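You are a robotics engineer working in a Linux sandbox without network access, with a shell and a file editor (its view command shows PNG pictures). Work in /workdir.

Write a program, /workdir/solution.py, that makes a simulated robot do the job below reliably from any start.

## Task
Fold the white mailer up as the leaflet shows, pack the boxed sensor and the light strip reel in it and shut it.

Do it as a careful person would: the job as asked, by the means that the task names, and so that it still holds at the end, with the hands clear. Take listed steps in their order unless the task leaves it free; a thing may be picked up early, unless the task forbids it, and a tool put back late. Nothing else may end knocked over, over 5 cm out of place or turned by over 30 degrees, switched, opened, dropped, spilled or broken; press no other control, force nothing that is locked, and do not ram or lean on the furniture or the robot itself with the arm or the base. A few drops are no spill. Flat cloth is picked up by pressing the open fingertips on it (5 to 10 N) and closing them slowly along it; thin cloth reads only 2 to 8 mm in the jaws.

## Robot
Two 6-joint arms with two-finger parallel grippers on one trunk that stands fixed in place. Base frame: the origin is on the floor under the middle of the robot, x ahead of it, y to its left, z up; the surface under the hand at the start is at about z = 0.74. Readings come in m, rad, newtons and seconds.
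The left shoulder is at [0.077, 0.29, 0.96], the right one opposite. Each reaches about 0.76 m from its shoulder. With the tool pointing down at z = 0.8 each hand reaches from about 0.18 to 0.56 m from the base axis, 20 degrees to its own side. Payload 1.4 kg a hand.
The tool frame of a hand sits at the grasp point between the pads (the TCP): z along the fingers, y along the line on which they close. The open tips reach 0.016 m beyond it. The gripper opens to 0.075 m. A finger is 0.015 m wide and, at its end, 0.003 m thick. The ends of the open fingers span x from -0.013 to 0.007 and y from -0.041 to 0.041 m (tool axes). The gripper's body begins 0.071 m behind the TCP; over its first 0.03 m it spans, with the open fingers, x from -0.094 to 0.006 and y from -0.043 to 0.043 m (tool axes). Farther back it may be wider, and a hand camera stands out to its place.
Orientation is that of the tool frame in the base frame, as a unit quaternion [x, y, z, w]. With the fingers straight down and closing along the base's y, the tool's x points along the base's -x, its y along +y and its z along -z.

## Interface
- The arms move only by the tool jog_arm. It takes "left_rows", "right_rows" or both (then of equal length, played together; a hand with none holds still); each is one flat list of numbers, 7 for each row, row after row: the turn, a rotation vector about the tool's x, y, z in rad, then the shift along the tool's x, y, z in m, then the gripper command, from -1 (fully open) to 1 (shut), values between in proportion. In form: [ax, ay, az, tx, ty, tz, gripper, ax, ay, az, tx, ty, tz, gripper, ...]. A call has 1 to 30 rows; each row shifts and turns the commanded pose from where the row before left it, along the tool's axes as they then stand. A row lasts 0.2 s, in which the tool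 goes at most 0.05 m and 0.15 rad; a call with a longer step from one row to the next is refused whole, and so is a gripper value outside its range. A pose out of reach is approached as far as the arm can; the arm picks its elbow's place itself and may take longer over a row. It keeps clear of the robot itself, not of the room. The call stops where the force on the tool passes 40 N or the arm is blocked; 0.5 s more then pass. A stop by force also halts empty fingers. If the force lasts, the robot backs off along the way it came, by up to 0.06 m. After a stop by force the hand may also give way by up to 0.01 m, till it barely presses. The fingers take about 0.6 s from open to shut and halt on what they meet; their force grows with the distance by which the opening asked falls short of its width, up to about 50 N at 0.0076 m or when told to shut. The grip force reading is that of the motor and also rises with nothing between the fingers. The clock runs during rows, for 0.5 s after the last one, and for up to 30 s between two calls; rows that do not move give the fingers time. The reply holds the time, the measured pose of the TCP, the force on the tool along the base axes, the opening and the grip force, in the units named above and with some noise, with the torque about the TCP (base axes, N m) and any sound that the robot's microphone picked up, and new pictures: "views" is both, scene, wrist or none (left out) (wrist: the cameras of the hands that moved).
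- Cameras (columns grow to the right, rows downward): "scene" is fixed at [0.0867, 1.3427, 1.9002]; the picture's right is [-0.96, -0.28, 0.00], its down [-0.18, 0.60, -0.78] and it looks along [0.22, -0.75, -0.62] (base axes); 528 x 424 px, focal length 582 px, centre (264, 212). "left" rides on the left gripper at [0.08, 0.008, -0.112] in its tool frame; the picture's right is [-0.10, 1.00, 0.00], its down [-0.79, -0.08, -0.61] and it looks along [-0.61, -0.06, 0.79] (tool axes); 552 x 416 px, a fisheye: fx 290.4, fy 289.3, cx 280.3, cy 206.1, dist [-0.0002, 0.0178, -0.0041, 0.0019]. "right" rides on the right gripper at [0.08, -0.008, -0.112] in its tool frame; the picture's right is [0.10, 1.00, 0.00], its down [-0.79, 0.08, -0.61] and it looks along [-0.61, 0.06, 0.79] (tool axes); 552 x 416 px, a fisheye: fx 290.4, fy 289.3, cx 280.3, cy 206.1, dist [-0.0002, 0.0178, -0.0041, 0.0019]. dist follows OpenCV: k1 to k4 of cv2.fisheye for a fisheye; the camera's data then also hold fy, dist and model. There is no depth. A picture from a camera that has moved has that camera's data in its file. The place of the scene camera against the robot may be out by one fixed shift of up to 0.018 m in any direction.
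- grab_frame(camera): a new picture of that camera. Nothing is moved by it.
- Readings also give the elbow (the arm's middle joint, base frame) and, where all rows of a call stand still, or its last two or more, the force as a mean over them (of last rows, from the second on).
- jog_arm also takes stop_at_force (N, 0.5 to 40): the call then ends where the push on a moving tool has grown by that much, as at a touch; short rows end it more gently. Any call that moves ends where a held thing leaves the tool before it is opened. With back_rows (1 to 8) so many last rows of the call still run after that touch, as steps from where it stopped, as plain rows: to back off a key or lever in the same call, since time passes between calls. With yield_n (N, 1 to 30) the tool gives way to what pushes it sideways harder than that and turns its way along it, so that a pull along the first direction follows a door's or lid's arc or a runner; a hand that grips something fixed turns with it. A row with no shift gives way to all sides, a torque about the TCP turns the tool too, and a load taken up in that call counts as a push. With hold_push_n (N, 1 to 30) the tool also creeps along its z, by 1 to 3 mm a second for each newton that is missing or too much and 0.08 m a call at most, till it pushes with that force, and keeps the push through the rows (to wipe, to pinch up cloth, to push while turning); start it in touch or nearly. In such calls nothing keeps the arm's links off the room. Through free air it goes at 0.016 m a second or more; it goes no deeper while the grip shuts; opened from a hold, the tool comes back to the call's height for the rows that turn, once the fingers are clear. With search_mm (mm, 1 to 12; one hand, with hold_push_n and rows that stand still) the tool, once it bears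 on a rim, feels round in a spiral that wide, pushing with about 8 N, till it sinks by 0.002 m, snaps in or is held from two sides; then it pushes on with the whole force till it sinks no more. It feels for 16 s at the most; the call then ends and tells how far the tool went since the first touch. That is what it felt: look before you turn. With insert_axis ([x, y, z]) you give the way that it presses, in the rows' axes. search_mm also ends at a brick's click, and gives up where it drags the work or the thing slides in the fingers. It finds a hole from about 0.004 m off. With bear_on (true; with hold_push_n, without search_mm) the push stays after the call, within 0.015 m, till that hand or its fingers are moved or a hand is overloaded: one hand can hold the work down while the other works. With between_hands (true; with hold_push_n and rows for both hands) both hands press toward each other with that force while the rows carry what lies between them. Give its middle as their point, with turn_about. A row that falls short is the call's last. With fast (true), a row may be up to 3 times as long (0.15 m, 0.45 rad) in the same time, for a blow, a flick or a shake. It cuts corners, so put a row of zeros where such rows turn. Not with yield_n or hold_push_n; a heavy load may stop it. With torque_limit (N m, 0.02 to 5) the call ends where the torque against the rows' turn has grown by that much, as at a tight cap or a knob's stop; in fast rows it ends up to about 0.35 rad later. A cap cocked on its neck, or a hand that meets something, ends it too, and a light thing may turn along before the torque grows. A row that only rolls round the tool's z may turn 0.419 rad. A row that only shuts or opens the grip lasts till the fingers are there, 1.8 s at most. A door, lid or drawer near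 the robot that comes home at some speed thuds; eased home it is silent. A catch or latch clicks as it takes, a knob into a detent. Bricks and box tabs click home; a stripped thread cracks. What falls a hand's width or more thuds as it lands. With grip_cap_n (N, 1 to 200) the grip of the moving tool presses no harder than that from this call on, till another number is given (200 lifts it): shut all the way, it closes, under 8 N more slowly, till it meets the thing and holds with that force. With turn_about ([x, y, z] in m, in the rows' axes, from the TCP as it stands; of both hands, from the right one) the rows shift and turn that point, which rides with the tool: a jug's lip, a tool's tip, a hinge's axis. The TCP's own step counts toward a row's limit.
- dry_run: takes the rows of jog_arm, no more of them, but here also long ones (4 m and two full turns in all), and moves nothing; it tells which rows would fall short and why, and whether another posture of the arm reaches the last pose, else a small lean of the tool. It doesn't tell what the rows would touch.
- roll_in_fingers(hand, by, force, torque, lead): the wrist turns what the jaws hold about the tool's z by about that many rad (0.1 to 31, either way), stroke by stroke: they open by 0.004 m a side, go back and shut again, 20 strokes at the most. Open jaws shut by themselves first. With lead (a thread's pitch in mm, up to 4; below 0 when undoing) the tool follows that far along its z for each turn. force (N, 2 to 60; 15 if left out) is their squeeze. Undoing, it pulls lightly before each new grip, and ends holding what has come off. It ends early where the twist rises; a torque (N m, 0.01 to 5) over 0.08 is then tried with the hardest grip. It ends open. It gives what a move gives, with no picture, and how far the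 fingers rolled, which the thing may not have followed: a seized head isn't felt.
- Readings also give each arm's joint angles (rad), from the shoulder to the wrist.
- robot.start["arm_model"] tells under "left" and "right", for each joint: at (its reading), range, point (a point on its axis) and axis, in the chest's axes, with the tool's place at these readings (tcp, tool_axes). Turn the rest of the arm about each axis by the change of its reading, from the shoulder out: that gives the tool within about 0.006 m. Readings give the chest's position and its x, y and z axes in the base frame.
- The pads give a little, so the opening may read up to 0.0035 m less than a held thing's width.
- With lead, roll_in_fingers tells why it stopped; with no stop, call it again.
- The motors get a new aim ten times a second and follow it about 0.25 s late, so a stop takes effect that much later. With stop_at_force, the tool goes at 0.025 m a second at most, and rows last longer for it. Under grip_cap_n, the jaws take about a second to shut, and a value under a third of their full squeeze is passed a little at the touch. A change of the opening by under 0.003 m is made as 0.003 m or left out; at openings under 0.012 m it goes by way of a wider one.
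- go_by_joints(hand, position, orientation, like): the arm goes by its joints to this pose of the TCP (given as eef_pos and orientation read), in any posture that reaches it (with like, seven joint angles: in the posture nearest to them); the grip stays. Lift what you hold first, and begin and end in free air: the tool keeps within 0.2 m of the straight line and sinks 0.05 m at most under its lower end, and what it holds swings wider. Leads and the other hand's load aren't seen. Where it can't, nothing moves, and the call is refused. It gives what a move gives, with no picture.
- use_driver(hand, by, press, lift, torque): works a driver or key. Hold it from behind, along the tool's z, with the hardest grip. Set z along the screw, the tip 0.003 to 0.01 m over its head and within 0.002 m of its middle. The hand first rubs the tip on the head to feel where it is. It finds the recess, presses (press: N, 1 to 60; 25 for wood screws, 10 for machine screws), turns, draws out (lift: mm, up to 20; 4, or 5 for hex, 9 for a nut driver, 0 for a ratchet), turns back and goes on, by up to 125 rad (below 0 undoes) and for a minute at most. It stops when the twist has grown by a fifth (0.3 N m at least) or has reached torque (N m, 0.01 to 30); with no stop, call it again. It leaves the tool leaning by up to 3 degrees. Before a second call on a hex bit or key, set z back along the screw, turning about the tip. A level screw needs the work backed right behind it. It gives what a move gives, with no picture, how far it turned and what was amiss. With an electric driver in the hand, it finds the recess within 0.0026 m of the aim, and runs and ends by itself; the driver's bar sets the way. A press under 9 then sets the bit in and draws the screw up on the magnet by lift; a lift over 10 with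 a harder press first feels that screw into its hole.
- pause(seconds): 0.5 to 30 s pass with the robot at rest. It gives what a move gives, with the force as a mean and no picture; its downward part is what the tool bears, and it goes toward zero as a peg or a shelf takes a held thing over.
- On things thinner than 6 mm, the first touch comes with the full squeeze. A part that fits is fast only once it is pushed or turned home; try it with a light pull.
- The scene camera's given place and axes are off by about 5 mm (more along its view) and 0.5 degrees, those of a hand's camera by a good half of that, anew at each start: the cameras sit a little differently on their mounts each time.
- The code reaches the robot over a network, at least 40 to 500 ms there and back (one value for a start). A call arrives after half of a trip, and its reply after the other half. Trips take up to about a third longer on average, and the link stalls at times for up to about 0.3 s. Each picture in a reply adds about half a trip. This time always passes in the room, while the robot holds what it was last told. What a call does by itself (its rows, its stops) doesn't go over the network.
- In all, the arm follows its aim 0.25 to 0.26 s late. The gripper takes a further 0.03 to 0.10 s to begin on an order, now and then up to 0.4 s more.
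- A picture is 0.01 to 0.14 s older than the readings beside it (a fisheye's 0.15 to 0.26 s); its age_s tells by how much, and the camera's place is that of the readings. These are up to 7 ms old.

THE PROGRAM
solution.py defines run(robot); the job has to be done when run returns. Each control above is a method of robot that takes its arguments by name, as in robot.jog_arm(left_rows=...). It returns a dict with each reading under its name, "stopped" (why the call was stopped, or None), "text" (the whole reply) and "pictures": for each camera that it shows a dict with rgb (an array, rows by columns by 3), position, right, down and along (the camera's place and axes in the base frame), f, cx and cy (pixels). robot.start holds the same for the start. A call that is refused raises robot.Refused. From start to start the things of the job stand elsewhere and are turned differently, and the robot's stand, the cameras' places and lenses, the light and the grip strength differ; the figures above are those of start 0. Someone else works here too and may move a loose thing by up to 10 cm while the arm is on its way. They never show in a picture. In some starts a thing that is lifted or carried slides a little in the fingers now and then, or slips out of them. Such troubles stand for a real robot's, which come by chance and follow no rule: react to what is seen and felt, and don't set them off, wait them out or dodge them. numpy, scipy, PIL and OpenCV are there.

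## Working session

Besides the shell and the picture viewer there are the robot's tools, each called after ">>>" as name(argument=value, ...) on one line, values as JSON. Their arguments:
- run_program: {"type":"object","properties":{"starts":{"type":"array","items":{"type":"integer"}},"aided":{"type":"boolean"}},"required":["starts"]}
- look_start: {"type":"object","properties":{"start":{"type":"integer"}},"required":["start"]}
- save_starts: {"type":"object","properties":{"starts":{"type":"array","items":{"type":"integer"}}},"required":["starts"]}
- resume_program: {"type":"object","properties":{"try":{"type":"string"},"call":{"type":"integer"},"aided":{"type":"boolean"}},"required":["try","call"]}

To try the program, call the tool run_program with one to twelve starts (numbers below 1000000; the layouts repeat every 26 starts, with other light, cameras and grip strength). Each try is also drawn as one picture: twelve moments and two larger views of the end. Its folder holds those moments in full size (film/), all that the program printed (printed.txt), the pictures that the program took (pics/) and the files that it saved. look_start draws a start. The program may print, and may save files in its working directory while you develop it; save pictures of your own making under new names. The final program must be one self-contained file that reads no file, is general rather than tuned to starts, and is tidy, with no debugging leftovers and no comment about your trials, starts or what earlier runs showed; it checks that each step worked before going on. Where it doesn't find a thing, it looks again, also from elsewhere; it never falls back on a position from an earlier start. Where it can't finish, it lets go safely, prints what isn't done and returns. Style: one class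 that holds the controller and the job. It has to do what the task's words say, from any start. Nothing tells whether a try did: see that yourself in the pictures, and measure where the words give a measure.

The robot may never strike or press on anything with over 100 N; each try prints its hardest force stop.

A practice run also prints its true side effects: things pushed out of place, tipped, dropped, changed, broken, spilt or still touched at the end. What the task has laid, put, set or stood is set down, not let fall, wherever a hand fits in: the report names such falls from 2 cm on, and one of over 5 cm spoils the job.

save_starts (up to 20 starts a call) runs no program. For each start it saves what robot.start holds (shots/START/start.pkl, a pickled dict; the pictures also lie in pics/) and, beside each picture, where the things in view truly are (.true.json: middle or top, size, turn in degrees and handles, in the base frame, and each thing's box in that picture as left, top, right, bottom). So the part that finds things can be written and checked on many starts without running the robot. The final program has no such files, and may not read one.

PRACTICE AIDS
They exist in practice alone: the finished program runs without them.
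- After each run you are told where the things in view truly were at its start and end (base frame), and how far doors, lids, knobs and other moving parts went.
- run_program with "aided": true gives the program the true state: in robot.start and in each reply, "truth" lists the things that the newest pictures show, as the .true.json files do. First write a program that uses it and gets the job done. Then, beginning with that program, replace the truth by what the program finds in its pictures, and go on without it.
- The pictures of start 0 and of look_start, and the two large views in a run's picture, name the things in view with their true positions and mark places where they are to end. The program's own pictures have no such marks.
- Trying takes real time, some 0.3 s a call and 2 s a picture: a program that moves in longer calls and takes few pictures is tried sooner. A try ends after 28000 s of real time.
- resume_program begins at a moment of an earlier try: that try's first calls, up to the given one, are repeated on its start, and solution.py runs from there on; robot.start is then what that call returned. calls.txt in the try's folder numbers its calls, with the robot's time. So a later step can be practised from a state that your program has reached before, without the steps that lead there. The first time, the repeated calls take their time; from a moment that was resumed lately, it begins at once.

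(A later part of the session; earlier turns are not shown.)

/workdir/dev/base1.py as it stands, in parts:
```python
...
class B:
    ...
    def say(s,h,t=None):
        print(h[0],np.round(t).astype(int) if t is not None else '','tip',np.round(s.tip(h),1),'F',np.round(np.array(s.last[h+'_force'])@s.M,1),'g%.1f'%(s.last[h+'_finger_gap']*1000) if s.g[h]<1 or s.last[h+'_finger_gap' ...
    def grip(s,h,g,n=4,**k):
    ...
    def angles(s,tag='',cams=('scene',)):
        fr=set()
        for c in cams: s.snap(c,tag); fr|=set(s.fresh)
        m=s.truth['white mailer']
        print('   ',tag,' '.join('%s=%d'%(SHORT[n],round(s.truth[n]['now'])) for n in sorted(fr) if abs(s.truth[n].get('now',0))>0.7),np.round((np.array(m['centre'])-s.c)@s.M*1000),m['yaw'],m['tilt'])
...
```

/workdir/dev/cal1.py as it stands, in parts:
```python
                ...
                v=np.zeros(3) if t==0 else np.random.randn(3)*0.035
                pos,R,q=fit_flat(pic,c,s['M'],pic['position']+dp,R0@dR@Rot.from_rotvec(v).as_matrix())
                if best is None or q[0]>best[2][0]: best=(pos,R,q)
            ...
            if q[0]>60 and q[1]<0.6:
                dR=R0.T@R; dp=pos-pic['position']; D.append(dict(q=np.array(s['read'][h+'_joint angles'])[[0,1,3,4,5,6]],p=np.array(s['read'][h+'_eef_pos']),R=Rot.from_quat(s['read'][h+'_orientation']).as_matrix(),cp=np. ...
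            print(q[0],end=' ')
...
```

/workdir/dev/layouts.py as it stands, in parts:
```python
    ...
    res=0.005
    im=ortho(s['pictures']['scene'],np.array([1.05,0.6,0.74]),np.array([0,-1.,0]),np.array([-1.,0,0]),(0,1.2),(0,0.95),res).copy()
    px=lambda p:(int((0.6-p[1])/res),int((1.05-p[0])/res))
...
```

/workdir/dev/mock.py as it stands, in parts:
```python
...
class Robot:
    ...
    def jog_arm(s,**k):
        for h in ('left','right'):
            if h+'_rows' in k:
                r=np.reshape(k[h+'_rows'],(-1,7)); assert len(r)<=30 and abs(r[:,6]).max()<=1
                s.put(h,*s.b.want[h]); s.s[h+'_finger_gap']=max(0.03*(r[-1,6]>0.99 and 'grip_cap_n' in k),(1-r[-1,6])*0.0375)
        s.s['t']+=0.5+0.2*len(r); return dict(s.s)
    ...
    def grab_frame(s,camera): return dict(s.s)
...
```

View /tmp/m.png

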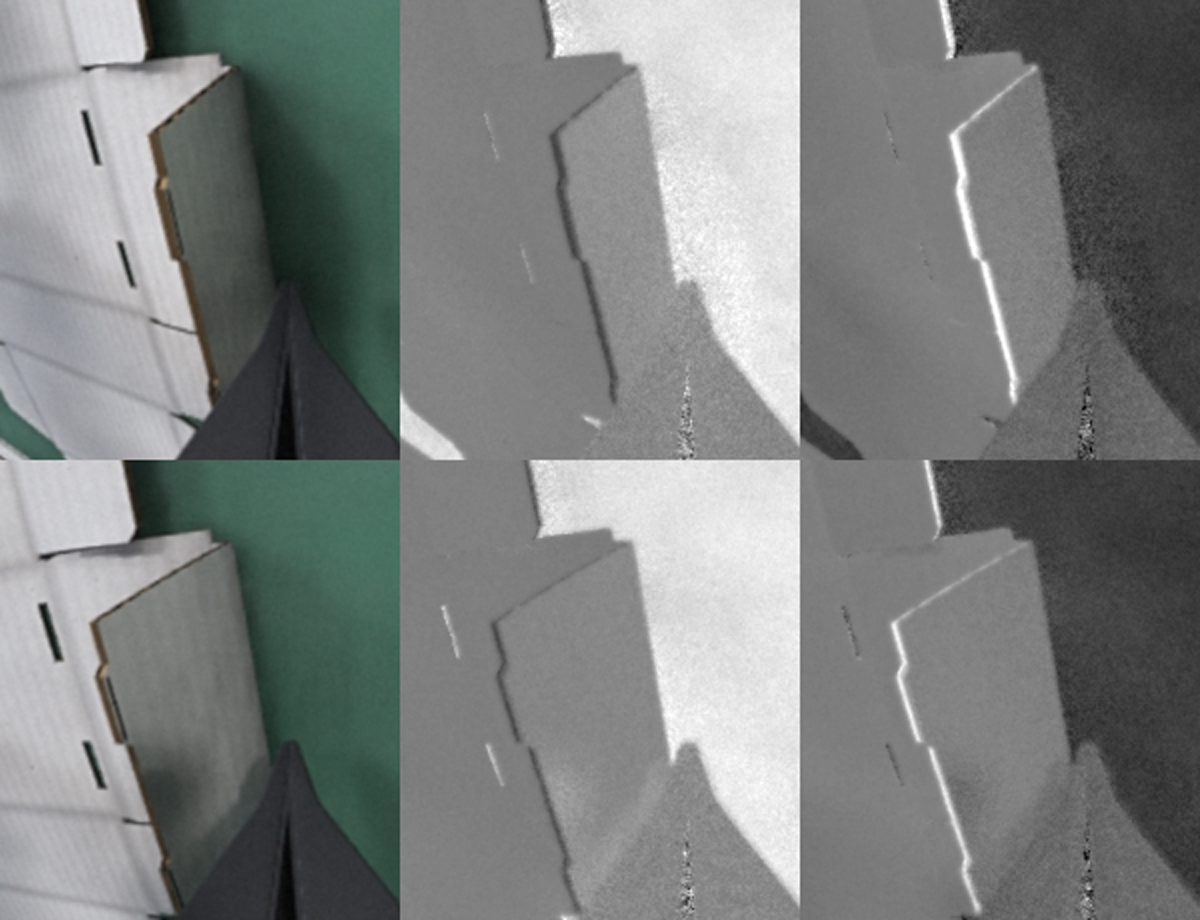

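```bash
mkdir -p /workdir/src; cd /workdir; cat > src/a_head.py <<'E'
"""Folds the white mailer, packs the boxed sensor and the light strip reel, and shuts it.

Lengths are in mm, forces in N. A hand is named by its side: +1 left, -1 right.
The mailer frame sits on the table under the middle of the mailer's floor, with x toward the lid.
"""
import cv2
import numpy as np
from scipy.spatial.transform import Rotation

HAND = {1: "left", -1: "right"}
TABLE = 740.0
X, Y, Z = np.eye(3)

# Arm: joint ranges, joint stiffness (N mm / rad), link lengths, and the lag of a joint moving down / up.
LIMITS = np.array([[-2.583, 3.019], [-1.536, 2.059], [0.035, 3.054], [-1.536, 1.536], [0.035, 3.107], [-2.059, 2.059]])
STIFFNESS = np.array([80e3, 80e3, 80e3, 10e3, 10e3, 10e3])
UPPER_ARM, FOREARM, FOREARM_BEND = 264.0, np.hypot(245, 60), np.arctan2(60, 245)
LAG = np.array([[-6, -16, -22, -15, -13, -12], [6, 22, 10, 15, 13, 12]]) / 1000
TIP = np.array([1.0, 0.0, 16.0])

# Blank: panel -> (parent, point on its crease, direction from the crease to its free edge, outline).
# An outline starts and ends on the crease. Panels come in pairs where the name has a side.
CARD = 3.0
MIDDLE_PANELS = {
    "floor": (None, (0, 0), (1, 0), [(-56.5, 0), (-56.5, 93.2), (56.5, 93.2), (56.5, 0)]),
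    "front": ("floor", (-56.5, 0), (-1, 0), [(-56.5, 0), (-56.5, 90), (-119, 90), (-119, 10.5), (-113.5, 9), (-108.5, 0)]),
    "back": ("floor", (56.5, 0), (1, 0), [(56.5, 0), (56.5, 90), (119.8, 90), (119.8, 0)]),
    "lid": ("back", (119.8, 0), (1, 0), [(119.8, 0), (119.8, 82), (229.5, 82), (229.5, 0)]),
    "tuck": ("lid", (229.5, 0), (1, 0), [(229.5, 0), (229.5, 77.5), (268, 77.5), (277, 75), (284, 68.5), (286.5, 59.5), (286.5, 0)]),
}
SIDE_PANELS = {
    "front ear": ("front", (0, 90), [(-59.5, 90), (-59.5, 138), (-62, 141.5), (-101, 141.5), (-114.5, 118), (-117.5, 90)]),
    "back ear": ("back", (0, 90), [(59.5, 90), (59.5, 138), (62, 141.5), (101, 141.5), (114.5, 118), (117.5, 90)]),
    "outer": ("floor", (0, 93.2), [(-57.5, 93.2), (-57.5, 156.2), (57.5, 156.2), (57.5, 93.2)]),
    "top": ("outer", (0, 156.2), [(-53.5, 156.2), (-53.5, 163.1), (53.5, 163.1), (53.5, 156.2)]),
    "inner": ("top", (0, 163.1), [(-53.2, 163.1), (-50.5, 223.5), (-41, 223.5), (-40, 225.5), (-20, 225.5), (-19, 223.5),
                                  (19, 223.5), (20, 225.5), (40, 225.5), (41, 223.5), (50.5, 223.5), (53.2, 163.1)]),
    "wing": ("lid", (0, 82), [(121.5, 82), (127, 100), (137, 114), (150, 126), (168, 136), (205, 136), (221, 82)]),
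}


def turn(vector):
    """Rotation matrix of a rotation vector."""
    return Rotation.from_rotvec(vector).as_matrix()


def rotvec(matrix):
    return Rotation.from_matrix(matrix).as_rotvec()


def about(axis, degrees):
    return turn(np.asarray(axis, float) * np.radians(degrees))


def unit(v):
    return v / np.maximum(np.linalg.norm(v, axis=-1, keepdims=True), 1e-9)


def tool(heading, tilt=0.0, lean=0.0):
    """Tool axes: down, then tilted to point along its heading, then with its body leant toward +y."""
    return about(X, -lean) @ about(Z, heading) @ about(Y, -tilt) @ np.diag([-1.0, 1.0, -1.0])


def forward(s, q):
    """TCP, tool axes, and a point on and the direction of each joint axis."""
    points = np.array([[60, 0, 960], [80, 0, 960], [80, 0, 1224], [325, 0, 1284], [325, 0, 1210], [325, 0, 1170]]) + 300.0 * s * Y
    axes = np.array([-s * Z, Y, Y, Y, s * X, s * Z])
    turns = turn(axes * (q - np.pi / 2 * np.array([0, 0, 1, 1, 1, 0]))[:, None])
    rot, shift = np.eye(3), np.zeros(3)
    for i, step in enumerate(turns):
        point = points[i].copy()
        points[i], axes[i] = rot @ point + shift, rot @ axes[i]
        shift, rot = rot @ (point - step @ point) + shift, rot @ step
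    return rot @ [281, 300 * s, 1043.7] + shift, rot @ np.diag([-1.0, 1.0, -1.0]), points, axes


def inverse(s, tcp, axes):
    """Joint angles for a tool pose, and their least distance from a limit (below 0: out of reach)."""
    wrist = tcp - 166.3 * axes[:, 2] - 44 * axes[:, 0] - [60, 300 * s, 960]
    azimuth = np.arctan2(wrist[1], wrist[0])
    local = turn(-azimuth * Z) @ axes
    side = np.arcsin(np.clip(local[1, 2], -1, 1))
    pitch = np.arctan2(-local[0, 2], -local[2, 2])
    out, up = np.hypot(wrist[0], wrist[1]) - 20 + 74.1 * np.sin(pitch), wrist[2] + 74.1 * np.cos(pitch)
    cosine = (out ** 2 + up ** 2 - UPPER_ARM ** 2 - FOREARM ** 2) / (2 * UPPER_ARM * FOREARM)
    elbow = np.arccos(np.clip(cosine, -1, 1))
    shoulder = np.arctan2(out, up) - np.arctan2(FOREARM * np.sin(elbow), UPPER_ARM + FOREARM * np.cos(elbow))
    rest = (turn(pitch * Y) @ turn(side * X)).T @ local
    q = np.array([-s * azimuth, shoulder, elbow + FOREARM_BEND, pitch + np.pi - shoulder - elbow - FOREARM_BEND,
                  np.pi / 2 + s * side, s * np.arctan2(-rest[1, 0], -rest[0, 0])])
    return q, min((q - LIMITS[:, 0]).min(), (LIMITS[:, 1] - q).min(), elbow - 0.2 if cosine < 1 else 0.8 - cosine)


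def hand_parts(gap):
    """Corners of the convex parts of a hand in the tool frame: two fingers, body, camera and wrist."""
    def block(xs, ys, zs):
        return np.array([(x, y, z) for x in xs for y in ys for z in zs], float)

    parts = []
    for side in (1, -1):
        near = [(16, -5, 3), (0, -13, 4.5), (-16, -30, 9.5)]
        far = [(-16, -30, 9.5), (-55, -94, 29)]
        for sections in (near, far):
            parts.append(np.vstack([block((x, 7), (side * gap / 2, side * (gap / 2 + t)), (z,)) for z, x, t in sections]))
    return parts + [block((-94, 7), (-55, 55), (-55, -105)), block((0, 105), (-22, 22), (-105, -145)),
                    block((-80, -8), (-38, 38), (-105, -205))]


def build_blank():
    """Names, parents, creases and outlines of all panels, parents first."""
    panels = {}
    for name, (parent, point, outward, half) in MIDDLE_PANELS.items():
        outline = [p for p in half if p[1]] + [p for p in half[-1:] if name == "front"] + [(x, -y) for x, y in half[::-1] if y]
        panels[name] = (parent, point, outward, outline)
    for s in HAND:
        for name, (parent, point, outline) in SIDE_PANELS.items():
            parent = (parent, s) if parent in SIDE_PANELS else parent
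            panels[name, s] = (parent, (0, s * point[1]), (0, s), [(x, s * y) for x, y in outline])
    names = list(panels)
    parents = [names.index(p[0]) if p[0] else -1 for p in panels.values()]
    pivots = np.array([[*p[1], 0] for p in panels.values()], float)
    axes = np.cross([[*p[2], 0] for p in panels.values()], Z)
    return names, parents, pivots, axes, [np.array(p[3], float) for p in panels.values()]


PANELS, PARENT, PIVOT, CREASE, OUTLINE = build_blank()


def draw_blank():
    """Picture of the flat blank at 1 px/mm around pixel (300, 300) that holds each panel's index, or -1."""
    labels = np.full((600, 600), -1, np.int16)
    for k, outline in enumerate(OUTLINE):
        cv2.fillPoly(labels, [np.round((outline[:, ::-1] + 300) * 16).astype(np.int32)], k, shift=4)
    return labels


LABELS = draw_blank()


def sample_edges(step=5.0):
    """Points along all panel edges of the flat blank: place, outward normal, panel, and whether the edge is cut."""
    rows = []
    for k, outline in enumerate(OUTLINE):
        sense = np.sign(cv2.contourArea(outline.astype(np.float32), oriented=True))
        for a, b in zip(outline, np.roll(outline, -1, axis=0)):
            length = np.linalg.norm(b - a)
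            normal = sense * np.array([b[1] - a[1], a[0] - b[0]]) / length
            count = int(length / step)
            for p in a + (b - a) * (np.arange(count)[:, None] + 0.5) / max(count, 1):
                beyond = LABELS[tuple(np.round(p + 2 * normal + 300).astype(int))]
                joined = beyond >= 0 and (PARENT[k] == beyond or PARENT[beyond] == k)
                rows.append([*p, 0, *normal, 0, k, not joined])
    rows = np.array(rows)
    return rows[:, :3], rows[:, 3:6], rows[:, 6].astype(int), rows[:, 7] > 0


EDGE_POINT, EDGE_NORMAL, EDGE_PANEL, EDGE_CUT = sample_edges()
MOVED_BY = np.eye(len(PANELS), dtype=bool)
for _k, _parent in enumerate(PARENT[1:], 1):
    MOVED_BY[_k] |= MOVED_BY[_parent]

# Layout of the estimated state. It starts with the mailer's x, y; then comes one angle for each panel
# (the floor's is the mailer's heading); then for each arm the joint offsets, their share that changes with
# every move, the sag of the joints under gravity, and the shift and turn of the camera on its mount.
ANGLE = {name: 2 + k for k, name in enumerate(PANELS)}
POSE = [0, 1, 2]
ARM = {s: 2 + len(PANELS) + 24 * i for i, s in enumerate(HAND)}
OFFSET, WOBBLE, SAG, MOUNT = (np.arange(6) + 6 * i for i in range(4))
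STATE_SIZE = 2 + len(PANELS) + 48


def place_panels(state):
    """Rotation and shift that take each panel from the flat blank to the base frame."""
    steps = turn(CREASE * state[2:2 + len(PANELS), None])
    rots, shifts = [turn(state[2] * Z)], [np.array([state[0], state[1], TABLE + CARD / 2])]
    for k, parent in enumerate(PARENT[1:], 1):
        rots.append(rots[parent] @ steps[k])
        shifts.append(shifts[parent] + rots[parent] @ (PIVOT[k] - steps[k] @ PIVOT[k]))
    return np.array(rots), np.array(shifts)


def nearest_card(rots, shifts, eye, points):
    """For rays from the eye through the points: where they first meet card (1 is at the point, inf nowhere)."""
    origin = np.einsum("kji,kj->ki", rots, eye - shifts)[:, None]
    ray = (points - eye) @ rots
    along = -origin[..., 2] / np.where(abs(ray[..., 2]) < 1e-6, 1e-6, ray[..., 2])
    at = np.clip(origin[..., :2] + along[..., None] * ray[..., :2] + 300.5, 0, 599).astype(int)
    hit = (LABELS[at[..., 0], at[..., 1]] == np.arange(len(PANELS))[:, None]) & (along > 0)
    return np.where(hit, along, np.inf).min(0)


def project(lens, eye, axes, points):
    """Pixels of base frame points in a fisheye picture."""
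    local = (points - eye) @ axes
    radius = np.hypot(local[..., 0], local[..., 1]) + 1e-9
    angle = np.arctan2(radius, local[..., 2])
    scale = angle * np.polyval([*lens["dist"][::-1], 1], np.minimum(angle, 1.4) ** 2) / radius
    return local[..., :2] * scale[..., None] * [lens["f"], lens["fy"]] + [lens["cx"], lens["cy"]]


def pick(image, pixels):
    """Interpolated values of an image at a two-dimensional array of pixels."""
    return cv2.remap(image, pixels.astype(np.float32), None, cv2.INTER_LINEAR, borderMode=cv2.BORDER_REPLICATE)

E
cat > src/b_core.py <<'E'

class Unfinished(Exception):
    """A step of the job could not be done."""


class MailerJob:
    def __init__(self, robot):
        self.robot = robot
        self.reading = robot.start
        self.state = np.zeros(STATE_SIZE)
        self.state[:2] = 420, 0
        spread = np.r_[300, 300, 3, np.full(len(PANELS) - 1, 0.003), np.zeros(48)]
        for s in HAND:
            spread[ARM[s]:ARM[s] + 24] = [0.03] * 6 + [0.0015] * 6 + [1e-6, 3e-5, 3e-5, 3e-5, 3e-5, 1e-6] + [3] * 3 + [0.005] * 3
        self.cov = np.diag(spread ** 2)
        self.white = {s: None for s in HAND}
        self.command = {s: self.read_pose(s) for s in HAND}
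        self.aim = dict(self.command)
        self.lag = {s: LAG.copy() for s in HAND}
        self.rising = {s: np.zeros(6, int) for s in HAND}
        self.load = {s: np.zeros(3) for s in HAND}
        self.point = {s: TIP for s in HAND}
        self.jaws = {s: 75.0 for s in HAND}
        self.cap = {s: 200 for s in HAND}

    # ---------------------------------------------------------------- where things are

    def read_pose(self, s):
        return (np.array(self.reading[HAND[s] + "_eef_pos"]) * 1000,
                Rotation.from_quat(self.reading[HAND[s] + "_orientation"]).as_matrix())

    def read_joints(self, s):
        return inverse(s, *self.read_pose(s))[0]

    def gap(self, s):
        return self.reading[HAND[s] + "_finger_gap"] * 1000

    @staticmethod
    def gravity_levers(s, q):
        tcp, axes, points, joints = forward(s, q)
        return np.cross(joints, tcp + axes @ [-30, 0, -110] - points)[:, 2]

    def joint_error(self, s, q, rising, state):
        """True less read joint angles."""
        arm = state[ARM[s]:]
        return arm[OFFSET] + arm[SAG] * self.gravity_levers(s, q) - 0.0015 * (2 * rising - 1)

    def true_arm(self, s):
        q = self.read_joints(s)
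        return forward(s, q + self.joint_error(s, q, self.rising[s], self.state))

    def frame(self):
        """Origin and axes of the mailer frame."""
        return np.array([self.state[0], self.state[1], TABLE]), turn(self.state[2] * Z)

    def where(self, s):
        """The hand's working point in the mailer frame."""
        tcp, axes = self.true_arm(s)[:2]
        origin, heading = self.frame()
        return (tcp + axes @ self.point[s] - origin) @ heading

    def angle(self, panel):
        return np.degrees(self.state[ANGLE[panel]])

    def doubt(self, indices, spread):
        """Makes parts of the state less certain."""
        self.cov[indices, indices] += np.square(spread)

    def forget(self, indices, values, spread):
        """Starts parts of the state afresh."""
        self.state[indices] = values
        self.cov[indices, :] = self.cov[:, indices] = 0
        self.doubt(indices, spread)

    # ---------------------------------------------------------------- seeing

    def take_view(self, s):
        """A picture of a hand's camera, split into white, green and brown, with the arm's posture."""
        picture = self.robot.grab_frame(camera=HAND[s])["pictures"][HAND[s]]
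        return self.make_view(s, picture)

    def make_view(self, s, picture):
        rgb = picture["rgb"].astype(np.float32)
        tcp, axes = self.read_pose(s)
        left, _, right = np.linalg.svd(np.c_[picture["right"], picture["down"], picture["along"]])
        q = self.read_joints(s)
        view = dict(s=s, lens=picture, q=q, rising=self.rising[s].copy(), levers=self.gravity_levers(s, q), gap=self.gap(s),
                    eye=(np.array(picture["position"]) * 1000 - tcp) @ axes, axes=axes.T @ left @ right)
        eye, camera = self.camera(view, self.state)[:2]
        hidden = np.zeros(rgb.shape[:2], np.uint8)
        for hand in HAND:
            tcp, axes = self.true_arm(hand)[:2]
            for part in hand_parts(self.gap(hand))[:5 if hand == s else None]:
                corners = part @ axes.T + tcp
                if ((corners - eye) @ camera[:, 2]).max() > 20:
                    outline = project(picture, eye, camera, (corners[:, None] + corners).reshape(-1, 3) / 2)
                    cv2.fillConvexPoly(hidden, cv2.convexHull(np.round(outline).astype(np.int32)), 1)
        hidden = cv2.dilate(hidden, np.ones((15, 15), np.uint8))
        hidden[:3] = hidden[-3:] = hidden[:, :3] = hidden[:, -3:] = 1
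        smooth = cv2.GaussianBlur(rgb, (0, 0), 1.5)
        table = (smooth[..., 1] > 1.25 * smooth[..., 0]) & (smooth[..., 1] > 0.98 * smooth[..., 2]) & (hidden == 0)
        if self.white[s] is None:
            bright = smooth.min(2) > 0.75 * np.percentile(smooth.min(2), 99)
            self.white[s] = unit(np.median(smooth[bright], axis=0))
        green = np.median(smooth[table], axis=0) if table.sum() > 500 else 160 * self.white[s] * [0.68, 1.04, 0.9]
        level = green[1] / self.white[s][1]
        colours = np.array([self.white[s] * 2 * level, green, self.white[s] * level * [1.5, 1.15, 0.75]])
        mix = cv2.GaussianBlur((rgb @ np.linalg.inv(colours)).astype(np.float32), (0, 0), 0.8)
        view.update(rgb=smooth / (self.white[s] * 2 * level), hidden=hidden.astype(np.float32),
                    white=mix[..., 0].copy(), green=mix[..., 1].copy(), brown=mix[..., 2].copy())
        return view

    def camera(self, view, state):
        """Place and axes of a view's camera, the tool's axes, and the arm's joint axes."""
        s, arm = view["s"], state[ARM[view["s"]]:]
        q = view["q"] + arm[OFFSET] + arm[WOBBLE] + arm[SAG] * view["levers"] - 0.0015 * (2 * view["rising"] - 1)
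        tcp, axes, points, joints = forward(s, q)
        mount = arm[MOUNT]
        return tcp + axes @ (view["eye"] + mount[:3]), axes @ turn(mount[3:]) @ view["axes"], axes, tcp, points, joints

    def expected_edges(self, view, state):
        """The mailer's outline against the table and its visible brown cut edges, as the state has them."""
        eye, camera = self.camera(view, state)[:2]
        rots, shifts = place_panels(state)
        own = rots[EDGE_PANEL]
        points = np.einsum("nij,nj->ni", own, EDGE_POINT) + shifts[EDGE_PANEL]
        outward, face = np.einsum("nij,nj->ni", own, EDGE_NORMAL), own[:, :, 2]
        along, sight = np.cross(face, outward), unit(points - eye)
        across = unit(np.cross(along, sight))
        across *= np.where((across * outward).sum(1) < 0, -1, 1)[:, None]
        border = points + across * CARD / 2 * np.where(EDGE_CUT, abs((across * face).sum(1)), 1)[:, None]
        seen = nearest_card(rots, shifts, eye, points) > 1 - 4 / np.linalg.norm(points - eye, axis=1)
        seen &= abs((along * sight).sum(1)) < 0.93
        free = np.isinf(nearest_card(rots, shifts, eye, np.vstack([border + 2 * across, border + 5 * across])))
        outline = seen & free.reshape(2, -1).all(0) & (sight[:, 2] < -0.15)
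        rim = seen & EDGE_CUT & ((outward * sight).sum(1) < -0.3)
        rim &= nearest_card(rots, shifts, eye, points + 4 * outward) > 1 - 4 / np.linalg.norm(points - eye, axis=1)
        index = np.r_[np.flatnonzero(outline), np.flatnonzero(rim)]
        points = np.vstack([border[outline], points[rim]])
        pixels, ahead, aside = project(view["lens"], eye, camera, points + np.array([0 * points, along[index], across[index]]))
        tangent = unit(ahead - pixels)
        normal = tangent[:, ::-1] * [1, -1]
        scale = ((aside - pixels) * normal).sum(1)
        keep = pick(view["hidden"], pixels[None])[0] < 0.5 if len(index) else np.zeros(0, bool)
        edges = dict(point=points, pixel=pixels, tangent=tangent, normal=normal * np.sign(scale)[:, None], scale=abs(scale),
                     across=across[index], panel=EDGE_PANEL[index], rim=np.arange(len(index)) >= outline.sum())
        return {key: value[keep] for key, value in edges.items()}

    @staticmethod
    def edge_response(view, edges, reach):
        """How much the picture looks like each edge, at half pixel steps across it."""
        steps = np.arange(-2 * reach - 10, 2 * reach + 11) / 2
        pixels = edges["pixel"][:, None] + steps[:, None] * edges["normal"][:, None]
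        along = [pixels + k * edges["tangent"][:, None] for k in (-2, 0, 2)]
        green, brown = (sum(pick(view[key], p) for p in along) / 3 for key in ("green", "brown"))
        step = (green[:, 13:-7] + green[:, 15:-5] - green[:, 7:-13] - green[:, 5:-15]) / 2
        ridge = (brown[:, 8:-12] + brown[:, 10:-10] + brown[:, 12:-8]) / 3 - np.maximum(brown[:, :-20], brown[:, 20:])
        response = np.where(edges["rim"][:, None], 1.5 * ridge, step)
        return steps[10:-10], response * (pick(view["hidden"], pixels)[:, 10:-10] < 0.5)

    def edge_jacobian(self, view, state, points, push, panels=None):
        """Change of pixel offsets with the state; push is the offset's gradient with respect to each point."""
        eye, _, axes, _, joint_points, joints = self.camera(view, state)
        rows, arm = np.zeros((len(points), STATE_SIZE)), ARM[view["s"]]
        moment = np.cross(points, push)

        def swing(pivots, directions):
            return moment @ directions.T + push @ np.cross(pivots, directions).T

        rows[:, arm + MOUNT] = -np.c_[push @ axes, swing(np.tile(eye, (3, 1)), axes.T)]
        if panels is not None:
            rots, shifts = place_panels(state)
            creases = np.einsum("kij,kj->ki", rots, CREASE)
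            creases[0] = Z
            rows[:, :2] = push[:, :2]
            rows[:, 2:2 + len(PANELS)] = swing(np.einsum("kij,kj->ki", rots, PIVOT) + shifts, creases) * MOVED_BY[panels]
            rows[:, arm + OFFSET] = rows[:, arm + WOBBLE] = -swing(joint_points, joints)
            rows[:, arm + SAG] = rows[:, arm + OFFSET] * view["levers"]
        return rows

    def fit(self, view, start, reaches=(14, 9, 6, 4, 3)):
        """Fits the state to a view. Gives the state, its covariance, and the edges with whether each was found."""
        state, cov = start.copy(), self.cov
        scale = np.sqrt(np.diag(self.cov))
        prior = np.linalg.inv(self.cov / np.outer(scale, scale))
        for reach in reaches:
            edges = self.expected_edges(view, state)
            edges["found"] = np.zeros(len(edges["rim"]), bool)
            if len(edges["rim"]) < 10:
                break
            steps, response = self.edge_response(view, edges, reach)
            best = np.clip((response * (1 - 0.4 * (steps / reach) ** 2)).argmax(1), 1, len(steps) - 2)
            before, peak, after = (response[np.arange(len(best)), best + k] for k in (-1, 0, 1))
            offset = steps[best] + np.clip(0.25 * (before - after) / np.minimum(before - 2 * peak + after, -1e-6), -0.5, 0.5)
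            valid = (peak > 0.25) & (abs(offset) < reach - 0.4)
            rows = scale * self.edge_jacobian(view, state, edges["point"], edges["across"] * edges["scale"][:, None], edges["panel"])
            noise = np.hypot(1.0, 0.8 * edges["scale"]) * max(1, reach / 4)
            miss = offset
            for tolerance in (reach / 2, reach / 3, reach / 4):
                weight = valid / (1 + (miss / max(tolerance, 0.8)) ** 2) / noise ** 2
                information = prior + rows.T @ (rows * weight[:, None])
                change = np.linalg.solve(information, rows.T @ (weight * offset) + prior @ ((self.state - state) / scale))
                miss = offset - rows @ change
            state += change * scale
            cov = np.linalg.inv(information) * np.outer(scale, scale)
            edges["found"] = valid & (abs(miss) < np.maximum(1.3, 0.9 * edges["scale"]))
        return state, cov, edges

    def match(self, view, state, panel=None):
        """Evidence for a state: the edges of a panel (and all it carries) that show, less some for those that don't."""
        edges = self.expected_edges(view, state)
        own = MOVED_BY[edges["panel"], PANELS.index(panel or "floor")]
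        if not own.any():
            return 0.0
        edges = {key: value[own] for key, value in edges.items()}
        return float((np.clip(self.edge_response(view, edges, 3)[1].max(1) / 0.5, 0, 1) - 0.4).sum())

    def calibrate_camera(self, view):
        """Finds the open fingertips in the picture, which ties the camera to the tool."""
        eye, camera, axes, tcp = self.camera(view, self.state)[:4]
        for side in (1, -1):
            tip = tcp + axes @ [7, side * (view["gap"] / 2 + 1), 15]
            pixel = project(view["lens"], eye, camera, tip)
            grid = pixel + np.stack(np.meshgrid(*[np.arange(-16, 16, 0.25)] * 2), -1)
            patch = pick(view["lens"]["rgb"].astype(np.float32).max(2), grid)
            dark, light = np.percentile(patch, [2, 70])
            labels = cv2.connectedComponents((patch < (dark + light) / 2).astype(np.uint8))[1]
            rooted = labels[-1][labels[-1] > 0]
            if light < 1.4 * dark or not len(rooted):
                return False
            finger = grid[labels == np.bincount(rooted).argmax()]
            end = finger[finger[:, 1] < finger[:, 1].min() + 3]
            if np.ptp(end[:, 0]) > 12 or end[:, 1].min() < pixel[1] - 15:
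                return False
            push = (project(view["lens"], eye, camera, tip + np.eye(3)) - pixel).T
            rows = self.edge_jacobian(view, self.state, np.array([tip, tip]), push)
            gain = self.cov @ rows.T @ np.linalg.inv(rows @ self.cov @ rows.T + 0.7 ** 2 * np.eye(2))
            self.state += gain @ (end.mean(0) - pixel)
            self.cov = self.cov - gain @ rows @ self.cov
            eye, camera = self.camera(view, self.state)[:2]
        return True

    def table_map(self, view, image, height=0.0, pitch=4.0):
        """An image of a view laid onto the table, rows along x from 0 and columns along y from -700; 0 where unseen."""
        xs, ys = np.meshgrid(np.arange(0, 1000, pitch), np.arange(-700, 700, pitch), indexing="ij")
        eye, camera = self.camera(view, self.state)[:2]
        pixels = project(view["lens"], eye, camera, np.stack([xs, ys, 0 * xs + TABLE + height], -1))
        return pick(image.astype(np.float32), pixels) * (pick(view["hidden"], pixels) < 0.5)

    def search_mailer(self, view):
        """Poses at which the card that lies flat fits the picture best, best first."""
        card = (view["white"] > 0.45) & (abs(view["green"]) < 0.35)
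        evidence = self.table_map(view, card * 1.0 - (view["green"] > 0.45))
        inside = cv2.resize(cv2.copyMakeBorder((LABELS >= 0).astype(np.float32), 42, 42, 42, 42, 0), None,
                            fx=0.25, fy=0.25, interpolation=cv2.INTER_AREA)
        shape = inside - 1.5 * (cv2.dilate(inside, np.ones((11, 11), np.uint8)) - inside)
        found = []
        for heading in range(-180, 180, 4):
            score = cv2.filter2D(evidence, -1, cv2.warpAffine(shape, cv2.getRotationMatrix2D((85, 85), heading, 1), (171, 171)),
                                 borderType=cv2.BORDER_CONSTANT)
            row, column = np.unravel_index(score.argmax(), score.shape)
            found.append((score.max(), 4.0 * row, 4.0 * column - 700, np.radians(heading)))
        peaks = [f for i, f in enumerate(found) if f[0] >= max(found[i - 1][0], found[(i + 1) % len(found)][0])]
        return [np.array(f[1:]) for f in sorted(peaks, reverse=True)[:3]]

    # ---------------------------------------------------------------- moving

    def plan(self, s, places, axes=None, force=None, jaws=None, stride=35.0, swing=0.11):
        """Rows that take the hand's working point through places of the mailer frame.

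        axes, force (that the hand exerts) and jaws are given once or for each place, and change evenly on the way.
        The joints' lag and their give under the force are added to the command.
        """
        places = np.reshape(places, (-1, 3)).astype(float)
        origin, heading = self.frame()
        tcp0, axes0 = self.aim[s]
        count = len(places)
        all_axes = np.broadcast_to(axes0 if axes is None else heading @ axes, (count, 3, 3))
        forces = np.broadcast_to(self.load[s] if force is None else np.asarray(force, float) @ heading.T, (count, 3))
        gaps = np.broadcast_to(self.jaws[s] if jaws is None else jaws, (count,))
        if self.load[s].any() or forces.any():
            last = inverse(s, tcp0, axes0)[0]
        else:
            last = inverse(s, *self.true_arm(s)[:2])[0]
        rows, place0 = [], tcp0 + axes0 @ self.point[s]
        for place1, axes1, force1, gap1 in zip(origin + places @ heading.T, all_axes, forces, gaps):
            twist = rotvec(axes0.T @ axes1)
            steps = int(max(1, np.ceil(np.linalg.norm(place1 - place0) / stride), np.ceil(np.linalg.norm(twist) / swing)))
            for part in np.arange(1, steps + 1) / steps:
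                place, tool_axes = place0 + part * (place1 - place0), axes0 @ turn(part * twist)
                self.aim[s] = place - tool_axes @ self.point[s], tool_axes
                q = inverse(s, *self.aim[s])[0]
                moved = abs(q - last) > 0.001
                self.rising[s], last = np.where(moved, q > last, self.rising[s]), np.where(moved, q, last)
                points, joints = forward(s, q)[2:]
                give = np.cross(joints, place - points) @ (self.load[s] + part * (force1 - self.load[s])) / STIFFNESS
                command = q - self.joint_error(s, q, self.rising[s], self.state) + self.lag[s][self.rising[s], range(6)] + give
                rows += self.rows_to(s, command, self.jaws[s] + part * (gap1 - self.jaws[s]))
            place0, axes0, self.load[s], self.jaws[s] = place1, axes1, force1.copy(), float(gap1)
        return rows

    def rows_to(self, s, q, gap):
        q = np.clip(q, LIMITS[:, 0] + 0.005, LIMITS[:, 1] - 0.005)
        q[2] = max(q[2], FOREARM_BEND + 0.1)
        (tcp0, axes0), self.command[s] = self.command[s], forward(s, q)[:2]
        shift, twist = self.command[s][0] - tcp0, rotvec(axes0.T @ self.command[s][1])
        count = int(max(1, np.ceil(np.linalg.norm(shift) / 49), np.ceil(np.linalg.norm(twist) / 0.148)))
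        return [[*twist / count, *shift @ axes0 @ turn(twist * k / count) / count / 1000, 1 - gap / 37.5] for k in range(count)]

    def play(self, rows, rest=1, **options):
        """Sends the rows of one or both hands, then some rows of rest. Tells whether they ran as given."""
        count = max(len(r) for r in rows.values()) + rest
        for first in range(0, count, 30):
            batch = {}
            for s, own in rows.items():
                padded = own + [[0] * 6 + [1 - self.jaws[s] / 37.5]] * (count - len(own))
                batch[HAND[s] + "_rows"] = [float(v) for v in np.ravel(padded[first:first + 30])]
            self.reading = self.robot.jog_arm(**batch, **options)
            if self.was_stopped():
                for s in rows:
                    self.command[s], self.aim[s], self.load[s] = self.read_pose(s), self.true_arm(s)[:2], np.zeros(3)
                return False
        return True

    def was_stopped(self):
        return bool(self.reading["stopped"])

    def move(self, s, places, axes=None, force=None, jaws=None, stride=35.0, swing=0.11, rest=1):
        return self.play({s: self.plan(s, places, axes, force, jaws, stride, swing)}, rest)

    def settle(self, s, place, axes=None, jaws=None, tolerance=1.2, stride=35.0):
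        """Moves through free air, then learns the joints' lag from what is missing until the hand is there."""
        for _ in range(4):
            before = self.read_joints(s)
            self.move(s, place, axes, (0, 0, 0), jaws, stride, rest=2)
            place, axes = np.reshape(place, (-1, 3))[-1], None
            q = self.read_joints(s)
            lag = inverse(s, *self.command[s])[0] - q
            missing = inverse(s, *self.aim[s])[0] - q - self.joint_error(s, q, self.rising[s], self.state)
            for j, up in enumerate(self.rising[s]):
                sign = 2 * up - 1
                if (q[j] - before[j]) * sign > 0.0015:
                    self.lag[s][up, j] += 0.7 * np.clip(lag[j] - self.lag[s][up, j], -0.015, 0.015)
                elif missing[j] * sign > 0.002:
                    self.lag[s][up, j] += 0.002 * sign
            if np.linalg.norm(self.where(s) - place) < tolerance:
                break

    def set_jaws(self, s, gap, cap=200, rest=3):
        self.jaws[s], self.cap[s] = float(gap), cap
        self.play({s: []}, rest, grip_cap_n=cap)

    def compliance(self, s, direction):
        """How far (mm/N) the working point gives way along a direction of the mailer frame."""
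        tcp, axes, points, joints = self.true_arm(s)
        levers = np.cross(joints, tcp + axes @ self.point[s] - points) @ self.frame()[1] @ direction
        return (levers ** 2 / STIFFNESS).sum()
E
cat > /tmp/a.py <<'E'
import pickle,time,json,sys
exec(open('/workdir/src/a_head.py').read()+open('/workdir/src/b_core.py').read())
np.set_printoptions(precision=1,suppress=True,linewidth=200)
print(PANELS,len(EDGE_CUT),EDGE_CUT.sum())
class R: pass
for run in ('027_start11','027_start3'):
    S=pickle.load(open('/workdir/runs/%s/shots.pkl'%run,'rb')); r=R(); r.start=S[0]['read']; j=MailerJob(r); first={1:1,-1:1}
    m=S[0]['truth']['white mailer']; print(m['centre'],m['yaw']+90)
    for i,sh in enumerate(S):
        s=1 if sh['cam']=='left' else -1; j.reading=sh['read']; t=time.time()
        j.rising[s]=(inverse(s,sh['cmd'][sh['cam']][0]*1000,sh['cmd'][sh['cam']][1])[0]>j.read_joints(s)).astype(int)
        j.forget(ARM[s]+WOBBLE,0,0.0015); v=j.make_view(s,sh['pic']); starts=[j.state]
        if first[s]:
            first[s]=not j.calibrate_camera(v); print('mount',j.state[ARM[s]+MOUNT]*[1,1,1,1e3,1e3,1e3],first[s])
        if i==0: j.state[:3]=m['centre'][0]*1000,m['centre'][1]*1000,np.radians(m['yaw']+90)
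        x,P,e=j.fit(v,j.state,(30,20,14,9,6,4,3))
        c0=j.camera(v,j.state)[3]; c1=j.camera(v,x)[3]
        if e['found'].mean()>0.4: j.state,j.cov=x,P
        if i%4==0 or e['found'].mean()<0.6: print(i,s,len(e['rim']),'%.2f %.2f'%(e['found'][~e['rim']].mean(),e['found'][e['rim']].mean()),c1-c0,x[:2],'%.1f'%np.degrees(x[2]),'%.2fs'%(time.time()-t))
    for s in (1,-1): a=j.state[ARM[s]:]; print(a[OFFSET]*1000,a[SAG]*1e6,a[MOUNT]*[1,1,1,1e3,1e3,1e3])
    print(np.degrees(j.state[3:19]))
E
python3 /tmp/a.py
```

```text
['floor', 'front', 'back', 'lid', 'tuck', ('front ear', 1), ('back ear', 1), ('outer', 1), ('top', 1), ('inner', 1), ('wing', 1), ('front ear', -1), ('back ear', -1), ('outer', -1), ('top', -1), ('inner', -1), ('wing', -1)] 1090 401
[0.413, 0.002, 0.741] 16.0
mount [ 1.2  3.1 -0.7 -1.6  0.3  0.2] False
0 1 268 0.98 0.00 [10.9  6.5 -2.6] [427.2  10.3] 16.9 0.14s
4 1 157 0.96 nan [0.9 3.7 0.3] [421.8  14.3] 16.7 0.05s
8 1 235 0.98 0.00 [1.6 0.4 0.2] [417.4   9.3] 15.9 0.04s
12 1 175 0.99 0.00 [ 0.3  0.4 -0.4] [419.   10.2] 16.1 0.04s
16 1 119 0.95 0.00 [ 0.1  1.2 -0.2] [420.2  13. ] 16.4 0.04s
20 1 213 0.95 0.00 [-0.8 -3.5  0.4] [432.   27.4] 18.8 0.04s
mount [-2.3  2.8  9.1 -1.1  1.   0.2] False
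24 -1 128 0.97 0.00 [ 0.1 -0.  -0.9] [418.7  10.6] 16.1 0.04s
28 -1 191 0.97 0.00 [-0.4 -2.8 -1.3] [417.8   9.3] 16.0 0.05s
32 -1 149 0.90 0.00 [ 0.1 -1.2 -0.1] [417.3   8.4] 15.9 0.05s
36 -1 187 0.96 0.00 [ 0.7 -0.7 -0.7] [417.2   8. ] 15.9 0.05s
40 -1 160 0.75 0.00 [-1.6  0.7  1.2] [416.9   7.2] 15.9 0.04s
[  7.1  -6.3  -7.7  -6.1  38.8 -46.7] [  0.  -18.2 -12.1 -38.2 -65.1  -0. ] [ 0.5  2.8 -0.2 -3.7 -3.1  2.3]
[ 10.  -10.   -2.  -31.   10.7  -9.5] [   0.   -12.5  -22.1 -103.5    1.6   -0. ] [-3.8  2.8  9.7 -1.2 -0.1 -2.6]
[ 0.2 -0.6 -0.2 -0.3  0.1 -0.2  0.   0.   0.  -0.1  0.1 -0.2 -0.1 -0.  -0.  -0.3]
[0.401, -0.038, 0.741] 11.0
mount [0. 0. 0. 0. 0. 0.] True
0 1 228 0.98 0.00 [ 0.4 -0.5  1.2] [397.5 -38.3] 10.9 0.08s
mount [-12.6  -4.2  10.1   9.2  -1.2 -11.7] False
4 1 140 0.97 0.00 [-5.9 -0.2 -4.3] [377.4 -79. ] 5.2 0.04s
8 1 220 0.91 0.00 [2.7 2.1 1.9] [373.  -74.1] 5.1 0.05s
12 1 140 0.74 0.00 [-2.   1.2 -0.9] [369.6 -72.1] 5.1 0.04s
16 1 164 0.98 0.00 [-2.   0.1 -0.6] [372.2 -69.7] 5.5 0.04s
20 1 177 0.94 0.00 [ 1.   0.8 -1.3] [372.3 -68.3] 5.6 0.04s
mount [ 1.6  0.8  4.5  0.7  1.5 -1.5] False
24 -1 180 1.00 0.00 [2.2 2.7 1. ] [394.6 -49.4] 9.0 0.04s
28 -1 326 0.98 0.00 [1.  0.4 1.6] [398.3 -45.5] 9.6 0.05s
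32 -1 355 0.87 0.05 [1.7 1.2 1.7] [398.5 -44.6] 9.7 0.05s
36 -1 176 0.98 0.00 [ 0.4 -1.1 -0.5] [398.6 -44.2] 9.7 0.05s
40 -1 168 0.97 0.00 [0.2 0.2 0. ] [398.8 -43.6] 9.7 0.04s
[  0.7  12.4 -21.6   8.1 -16.3 -64.2] [  0.   12.4 -73.8 -13.1   1.5  -0. ] [ -5.7  -4.7   0.4  -1.7   5.2 -47.9]
[-15.3 -29.5  24.7 -15.9  -1.3  47.1] [  0.  -33.4 -26.9 -57.6 -28.7  -0. ] [ 1.5  0.   3.  -4.7  2.1 -3.6]
[ 0.3 -0.4 -0.2 -0.4  0.1 -0.1  0.1 -0.  -0.   0.   0.  -0.2 -0.1 -0.  -0.  -0.2]/tmp/a.py:19: RuntimeWarning: Mean of empty slice.
  if i%4==0 or e['found'].mean()<0.6: print(i,s,len(e['rim']),'%.2f %.2f'%(e['found'][~e['rim']].mean(),e['found'][e['rim']].mean()),c1-c0,x[:2],'%.1f'%np.degrees(x[2]),'%.2fs'%(time.time()-t))
numpy/_core/_methods.py:144: RuntimeWarning: invalid value encountered in scalar divide
  ret = ret.dtype.type(ret / rcount)
```

```bash
cd /workdir; cat > /tmp/a.py <<'E'
import pickle,time,json,sys
exec(open('/workdir/src/a_head.py').read()+open('/workdir/src/b_core.py').read())
class R: pass
ims=[]
for n,s in ((3,1),(11,-1),(16,1),(20,-1)):
    r=R(); r.start=pickle.load(open('/workdir/shots/%d/start.pkl'%n,'rb')); j=MailerJob(r)
    v=j.make_view(s,r.start['pictures'][HAND[s]]); im=(255*(v['lens']['rgb']/255.)**0.6).astype(np.uint8)[...,::-1].copy()
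    c=cv2.findContours((v['hidden']>0.5).astype(np.uint8),cv2.RETR_LIST,cv2.CHAIN_APPROX_NONE)[0]; cv2.drawContours(im,c,-1,(0,0,255),1)
    eye,cam,axes,tcp=j.camera(v,j.state)[:4]
    for sd in (1,-1):
        u=project(v['lens'],eye,cam,tcp+axes@[7,sd*38.5,15]); im[int(u[1]+.5),int(u[0]+.5)]=(0,255,255)
    ims.append(im[130:])
cv2.imwrite('/tmp/m.png',np.vstack([np.hstack(ims[:2]),np.hstack(ims[2:])]))
E
python3 /tmp/a.py
```

```text
(no output)
```

View /tmp/m.png

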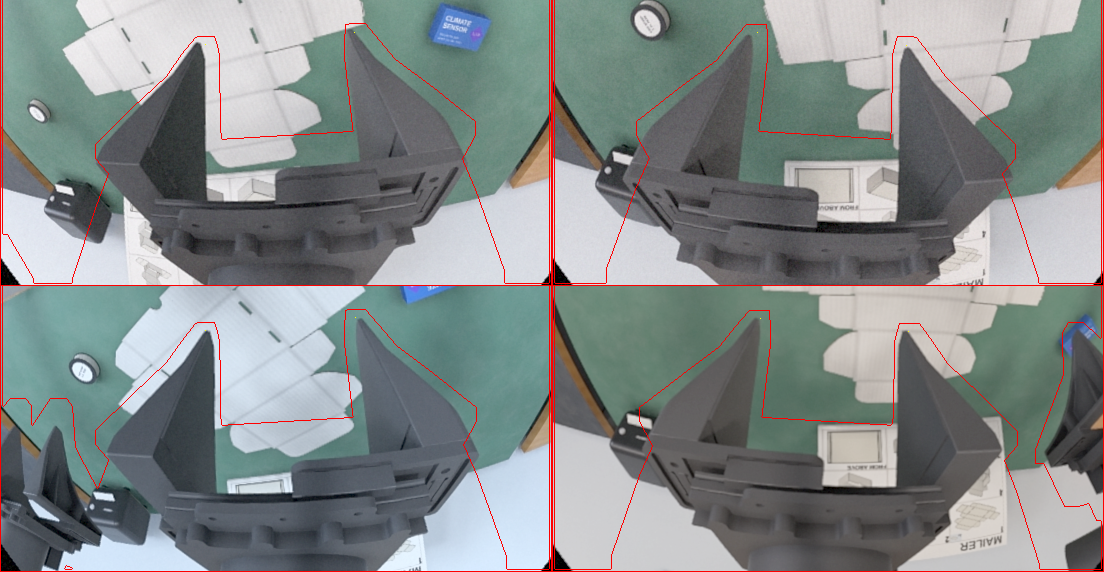

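```bash
cd /workdir; python3 - <<'E'
s=open('src/b_core.py').read()
a=s.index('    def calibrate_camera'); b=s.index('    def table_map')
s=s[:a]+'''    def calibrate_camera(self, views):
        """Finds the open fingertips in some views of one hand, which ties its camera to the tool."""
        view = views[0]
        for side in (1, -1):
            eye, camera, axes, tcp = self.camera(view, self.state)[:4]
            tip = tcp + axes @ [7, side * (view["gap"] / 2 + 1), 15]
            pixel = project(view["lens"], eye, camera, tip)
            grid = pixel + np.stack(np.meshgrid(*[np.arange(-22, 22, 0.25)] * 2), -1)
            patches = []
            for each in views:
                white, green = pick(each["white"], grid), pick(each["green"], grid)
                dark = np.percentile(white[green < 0.25], 10) if (green < 0.25).any() else 0.3
                light = max(np.percentile(white, 97), 0.8)
                patches.append(green * light / (light - dark) + (white - dark) / (light - dark))
            labels = cv2.connectedComponents((np.median(patches, axis=0) < 0.5).astype(np.uint8))[1]
            rooted = labels[-1][labels[-1] > 0]
            if not len(rooted):
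                return False
            finger = grid[labels == np.bincount(rooted).argmax()]
            end = finger[finger[:, 1] < finger[:, 1].min() + 3]
            if np.ptp(end[:, 0]) > 12 or end[:, 1].min() < pixel[1] - 21:
                return False
            push = (project(view["lens"], eye, camera, tip + np.eye(3)) - pixel).T
            rows = self.edge_jacobian(view, self.state, np.array([tip, tip]), push)
            gain = self.cov @ rows.T @ np.linalg.inv(rows @ self.cov @ rows.T + 0.5 ** 2 * np.eye(2))
            self.state += gain @ (end.mean(0) - pixel)
            self.cov = self.cov - gain @ rows @ self.cov
        return True

'''+s[b:]
s=s.replace("[0.03] * 6 + [0.0015] * 6 + [1e-6, 3e-5, 3e-5, 3e-5, 3e-5, 1e-6] + [3] * 3 + [0.005] * 3","[0.015] * 3 + [0.035] * 3 + [0.0015] * 6 + [1e-6, 2e-5, 2e-5, 5e-5, 4e-5, 1e-6] + [3.5] * 3 + [0.005] * 3")
open('src/b_core.py','w').write(s)
E
cat > dev/off.py <<'E'
import pickle,time,json,sys,glob,warnings
warnings.simplefilter('ignore')
exec(open('/workdir/src/a_head.py').read()+open('/workdir/src/b_core.py').read())
np.set_printoptions(precision=1,suppress=True,linewidth=200)
class R: pass
def job(read):
    r=R(); r.start=read; return MailerJob(r)
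def overlay(v,e,k=2,crop=None):
    im=(255*(v['lens']['rgb']/255.)**0.7).astype(np.uint8)[...,::-1]; im=cv2.resize(im,None,fx=k,fy=k,interpolation=cv2.INTER_CUBIC)
    for p,f,r in zip(e['pixel'],e['found'],e['rim']):
        cv2.circle(im,tuple(((p+0.5)*k-0.5).round().astype(int).tolist()),1,((255,0,0) if r else (0,255,255)) if f else ((255,0,255) if r else (0,0,255)),-1)
    return im if crop is None else im[int(crop[1]*k):int(crop[3]*k),int(crop[0]*k):int(crop[2]*k)]
E
cat > /tmp/a.py <<'E'
exec(open('/workdir/dev/off.py').read())
M=[];bad=[]
for n in range(26):
    st=pickle.load(open('/workdir/shots/%d/start.pkl'%n,'rb'))
    for s in HAND:
        j=job(st); v=j.make_view(s,st['pictures'][HAND[s]]); ok=j.calibrate_camera([v]); m=j.state[ARM[s]+MOUNT]*[1,1,1,1e3,1e3,1e3]
        if ok: M.append(m*[1,s,1,s,1,s])
        else: bad.append((n,s))
print(bad,np.mean(M,0),np.std(M,0),np.abs(M).max(0))
S=pickle.load(open('/workdir/runs/027_start3/shots.pkl','rb')); 
for sh in S[0:20:3]:
    j=job(sh['read']); print(j.calibrate_camera([j.make_view(1,sh['pic'])]),j.state[ARM[1]+MOUNT]*[1,1,1,1e3,1e3,1e3])
S=pickle.load(open('/workdir/runs/026_start0/shots.pkl','rb')); ims=[]
j=job(S[0]['read']); m=S[0]['truth']['white mailer']; j.forget(POSE,[m['centre'][0]*1000,m['centre'][1]*1000,np.radians(m['yaw']+90)],[1,1,0.01])
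for i in (0,1,11):
    sh=S[i]; j.reading=sh['read']; v=j.make_view(1,sh['pic']); tr=sh['truth']['left inner wall']['now']; k=ANGLE['inner',1]
    j.forget([k],np.radians(tr+3),0.2); j.doubt([k-1,k-2],0.03); j.forget(ARM[1]+WOBBLE,0,0.0015)
    j.state,j.cov,e=j.fit(v,j.state,(30,20,14,9,6,4,3)); print(tr,np.degrees(j.state[k-2:k+1]),[sh['truth']['left '+n]['now'] for n in ('outer wall','wall top')]); ims.append(overlay(v,e,1.5,(70,0,340,330)))
cv2.imwrite('/tmp/m.png',np.hstack(ims))
E
python3 /tmp/a.py
```

```text
[(1, 1), (15, -1), (23, -1)] [-0.2  0.3  2.5  0.4  0.3 -1. ] [2.6 2.  3.  2.3 0.5 4.4] [11.1  7.5 13.2 12.2  1.5 27. ]
False [0. 0. 0. 0. 0. 0.]
True [-1.6  2.7 -0.3  1.5 -0.5 -4.4]
True [-2.7  3.   2.5 -2.4 -0.3  1.9]
True [-2.6  2.9  1.9 -1.9 -0.4  1.2]
True [-2.3  4.   2.  -2.2 -0.3  1.1]
True [-2.3  3.2  1.9 -4.  -0.3  4.7]
False [-1.2  2.1 -1.2 -0.6 -0.5 -0.2]
71.8 [ 0.1  0.  71.9] [-0.0, 0.0]
126.0 [  0.4   0.1 128.9] [-0.0, 6.0]
92.1 [ -1.4   0.2 101.5] [-0.0, 6.9]
```

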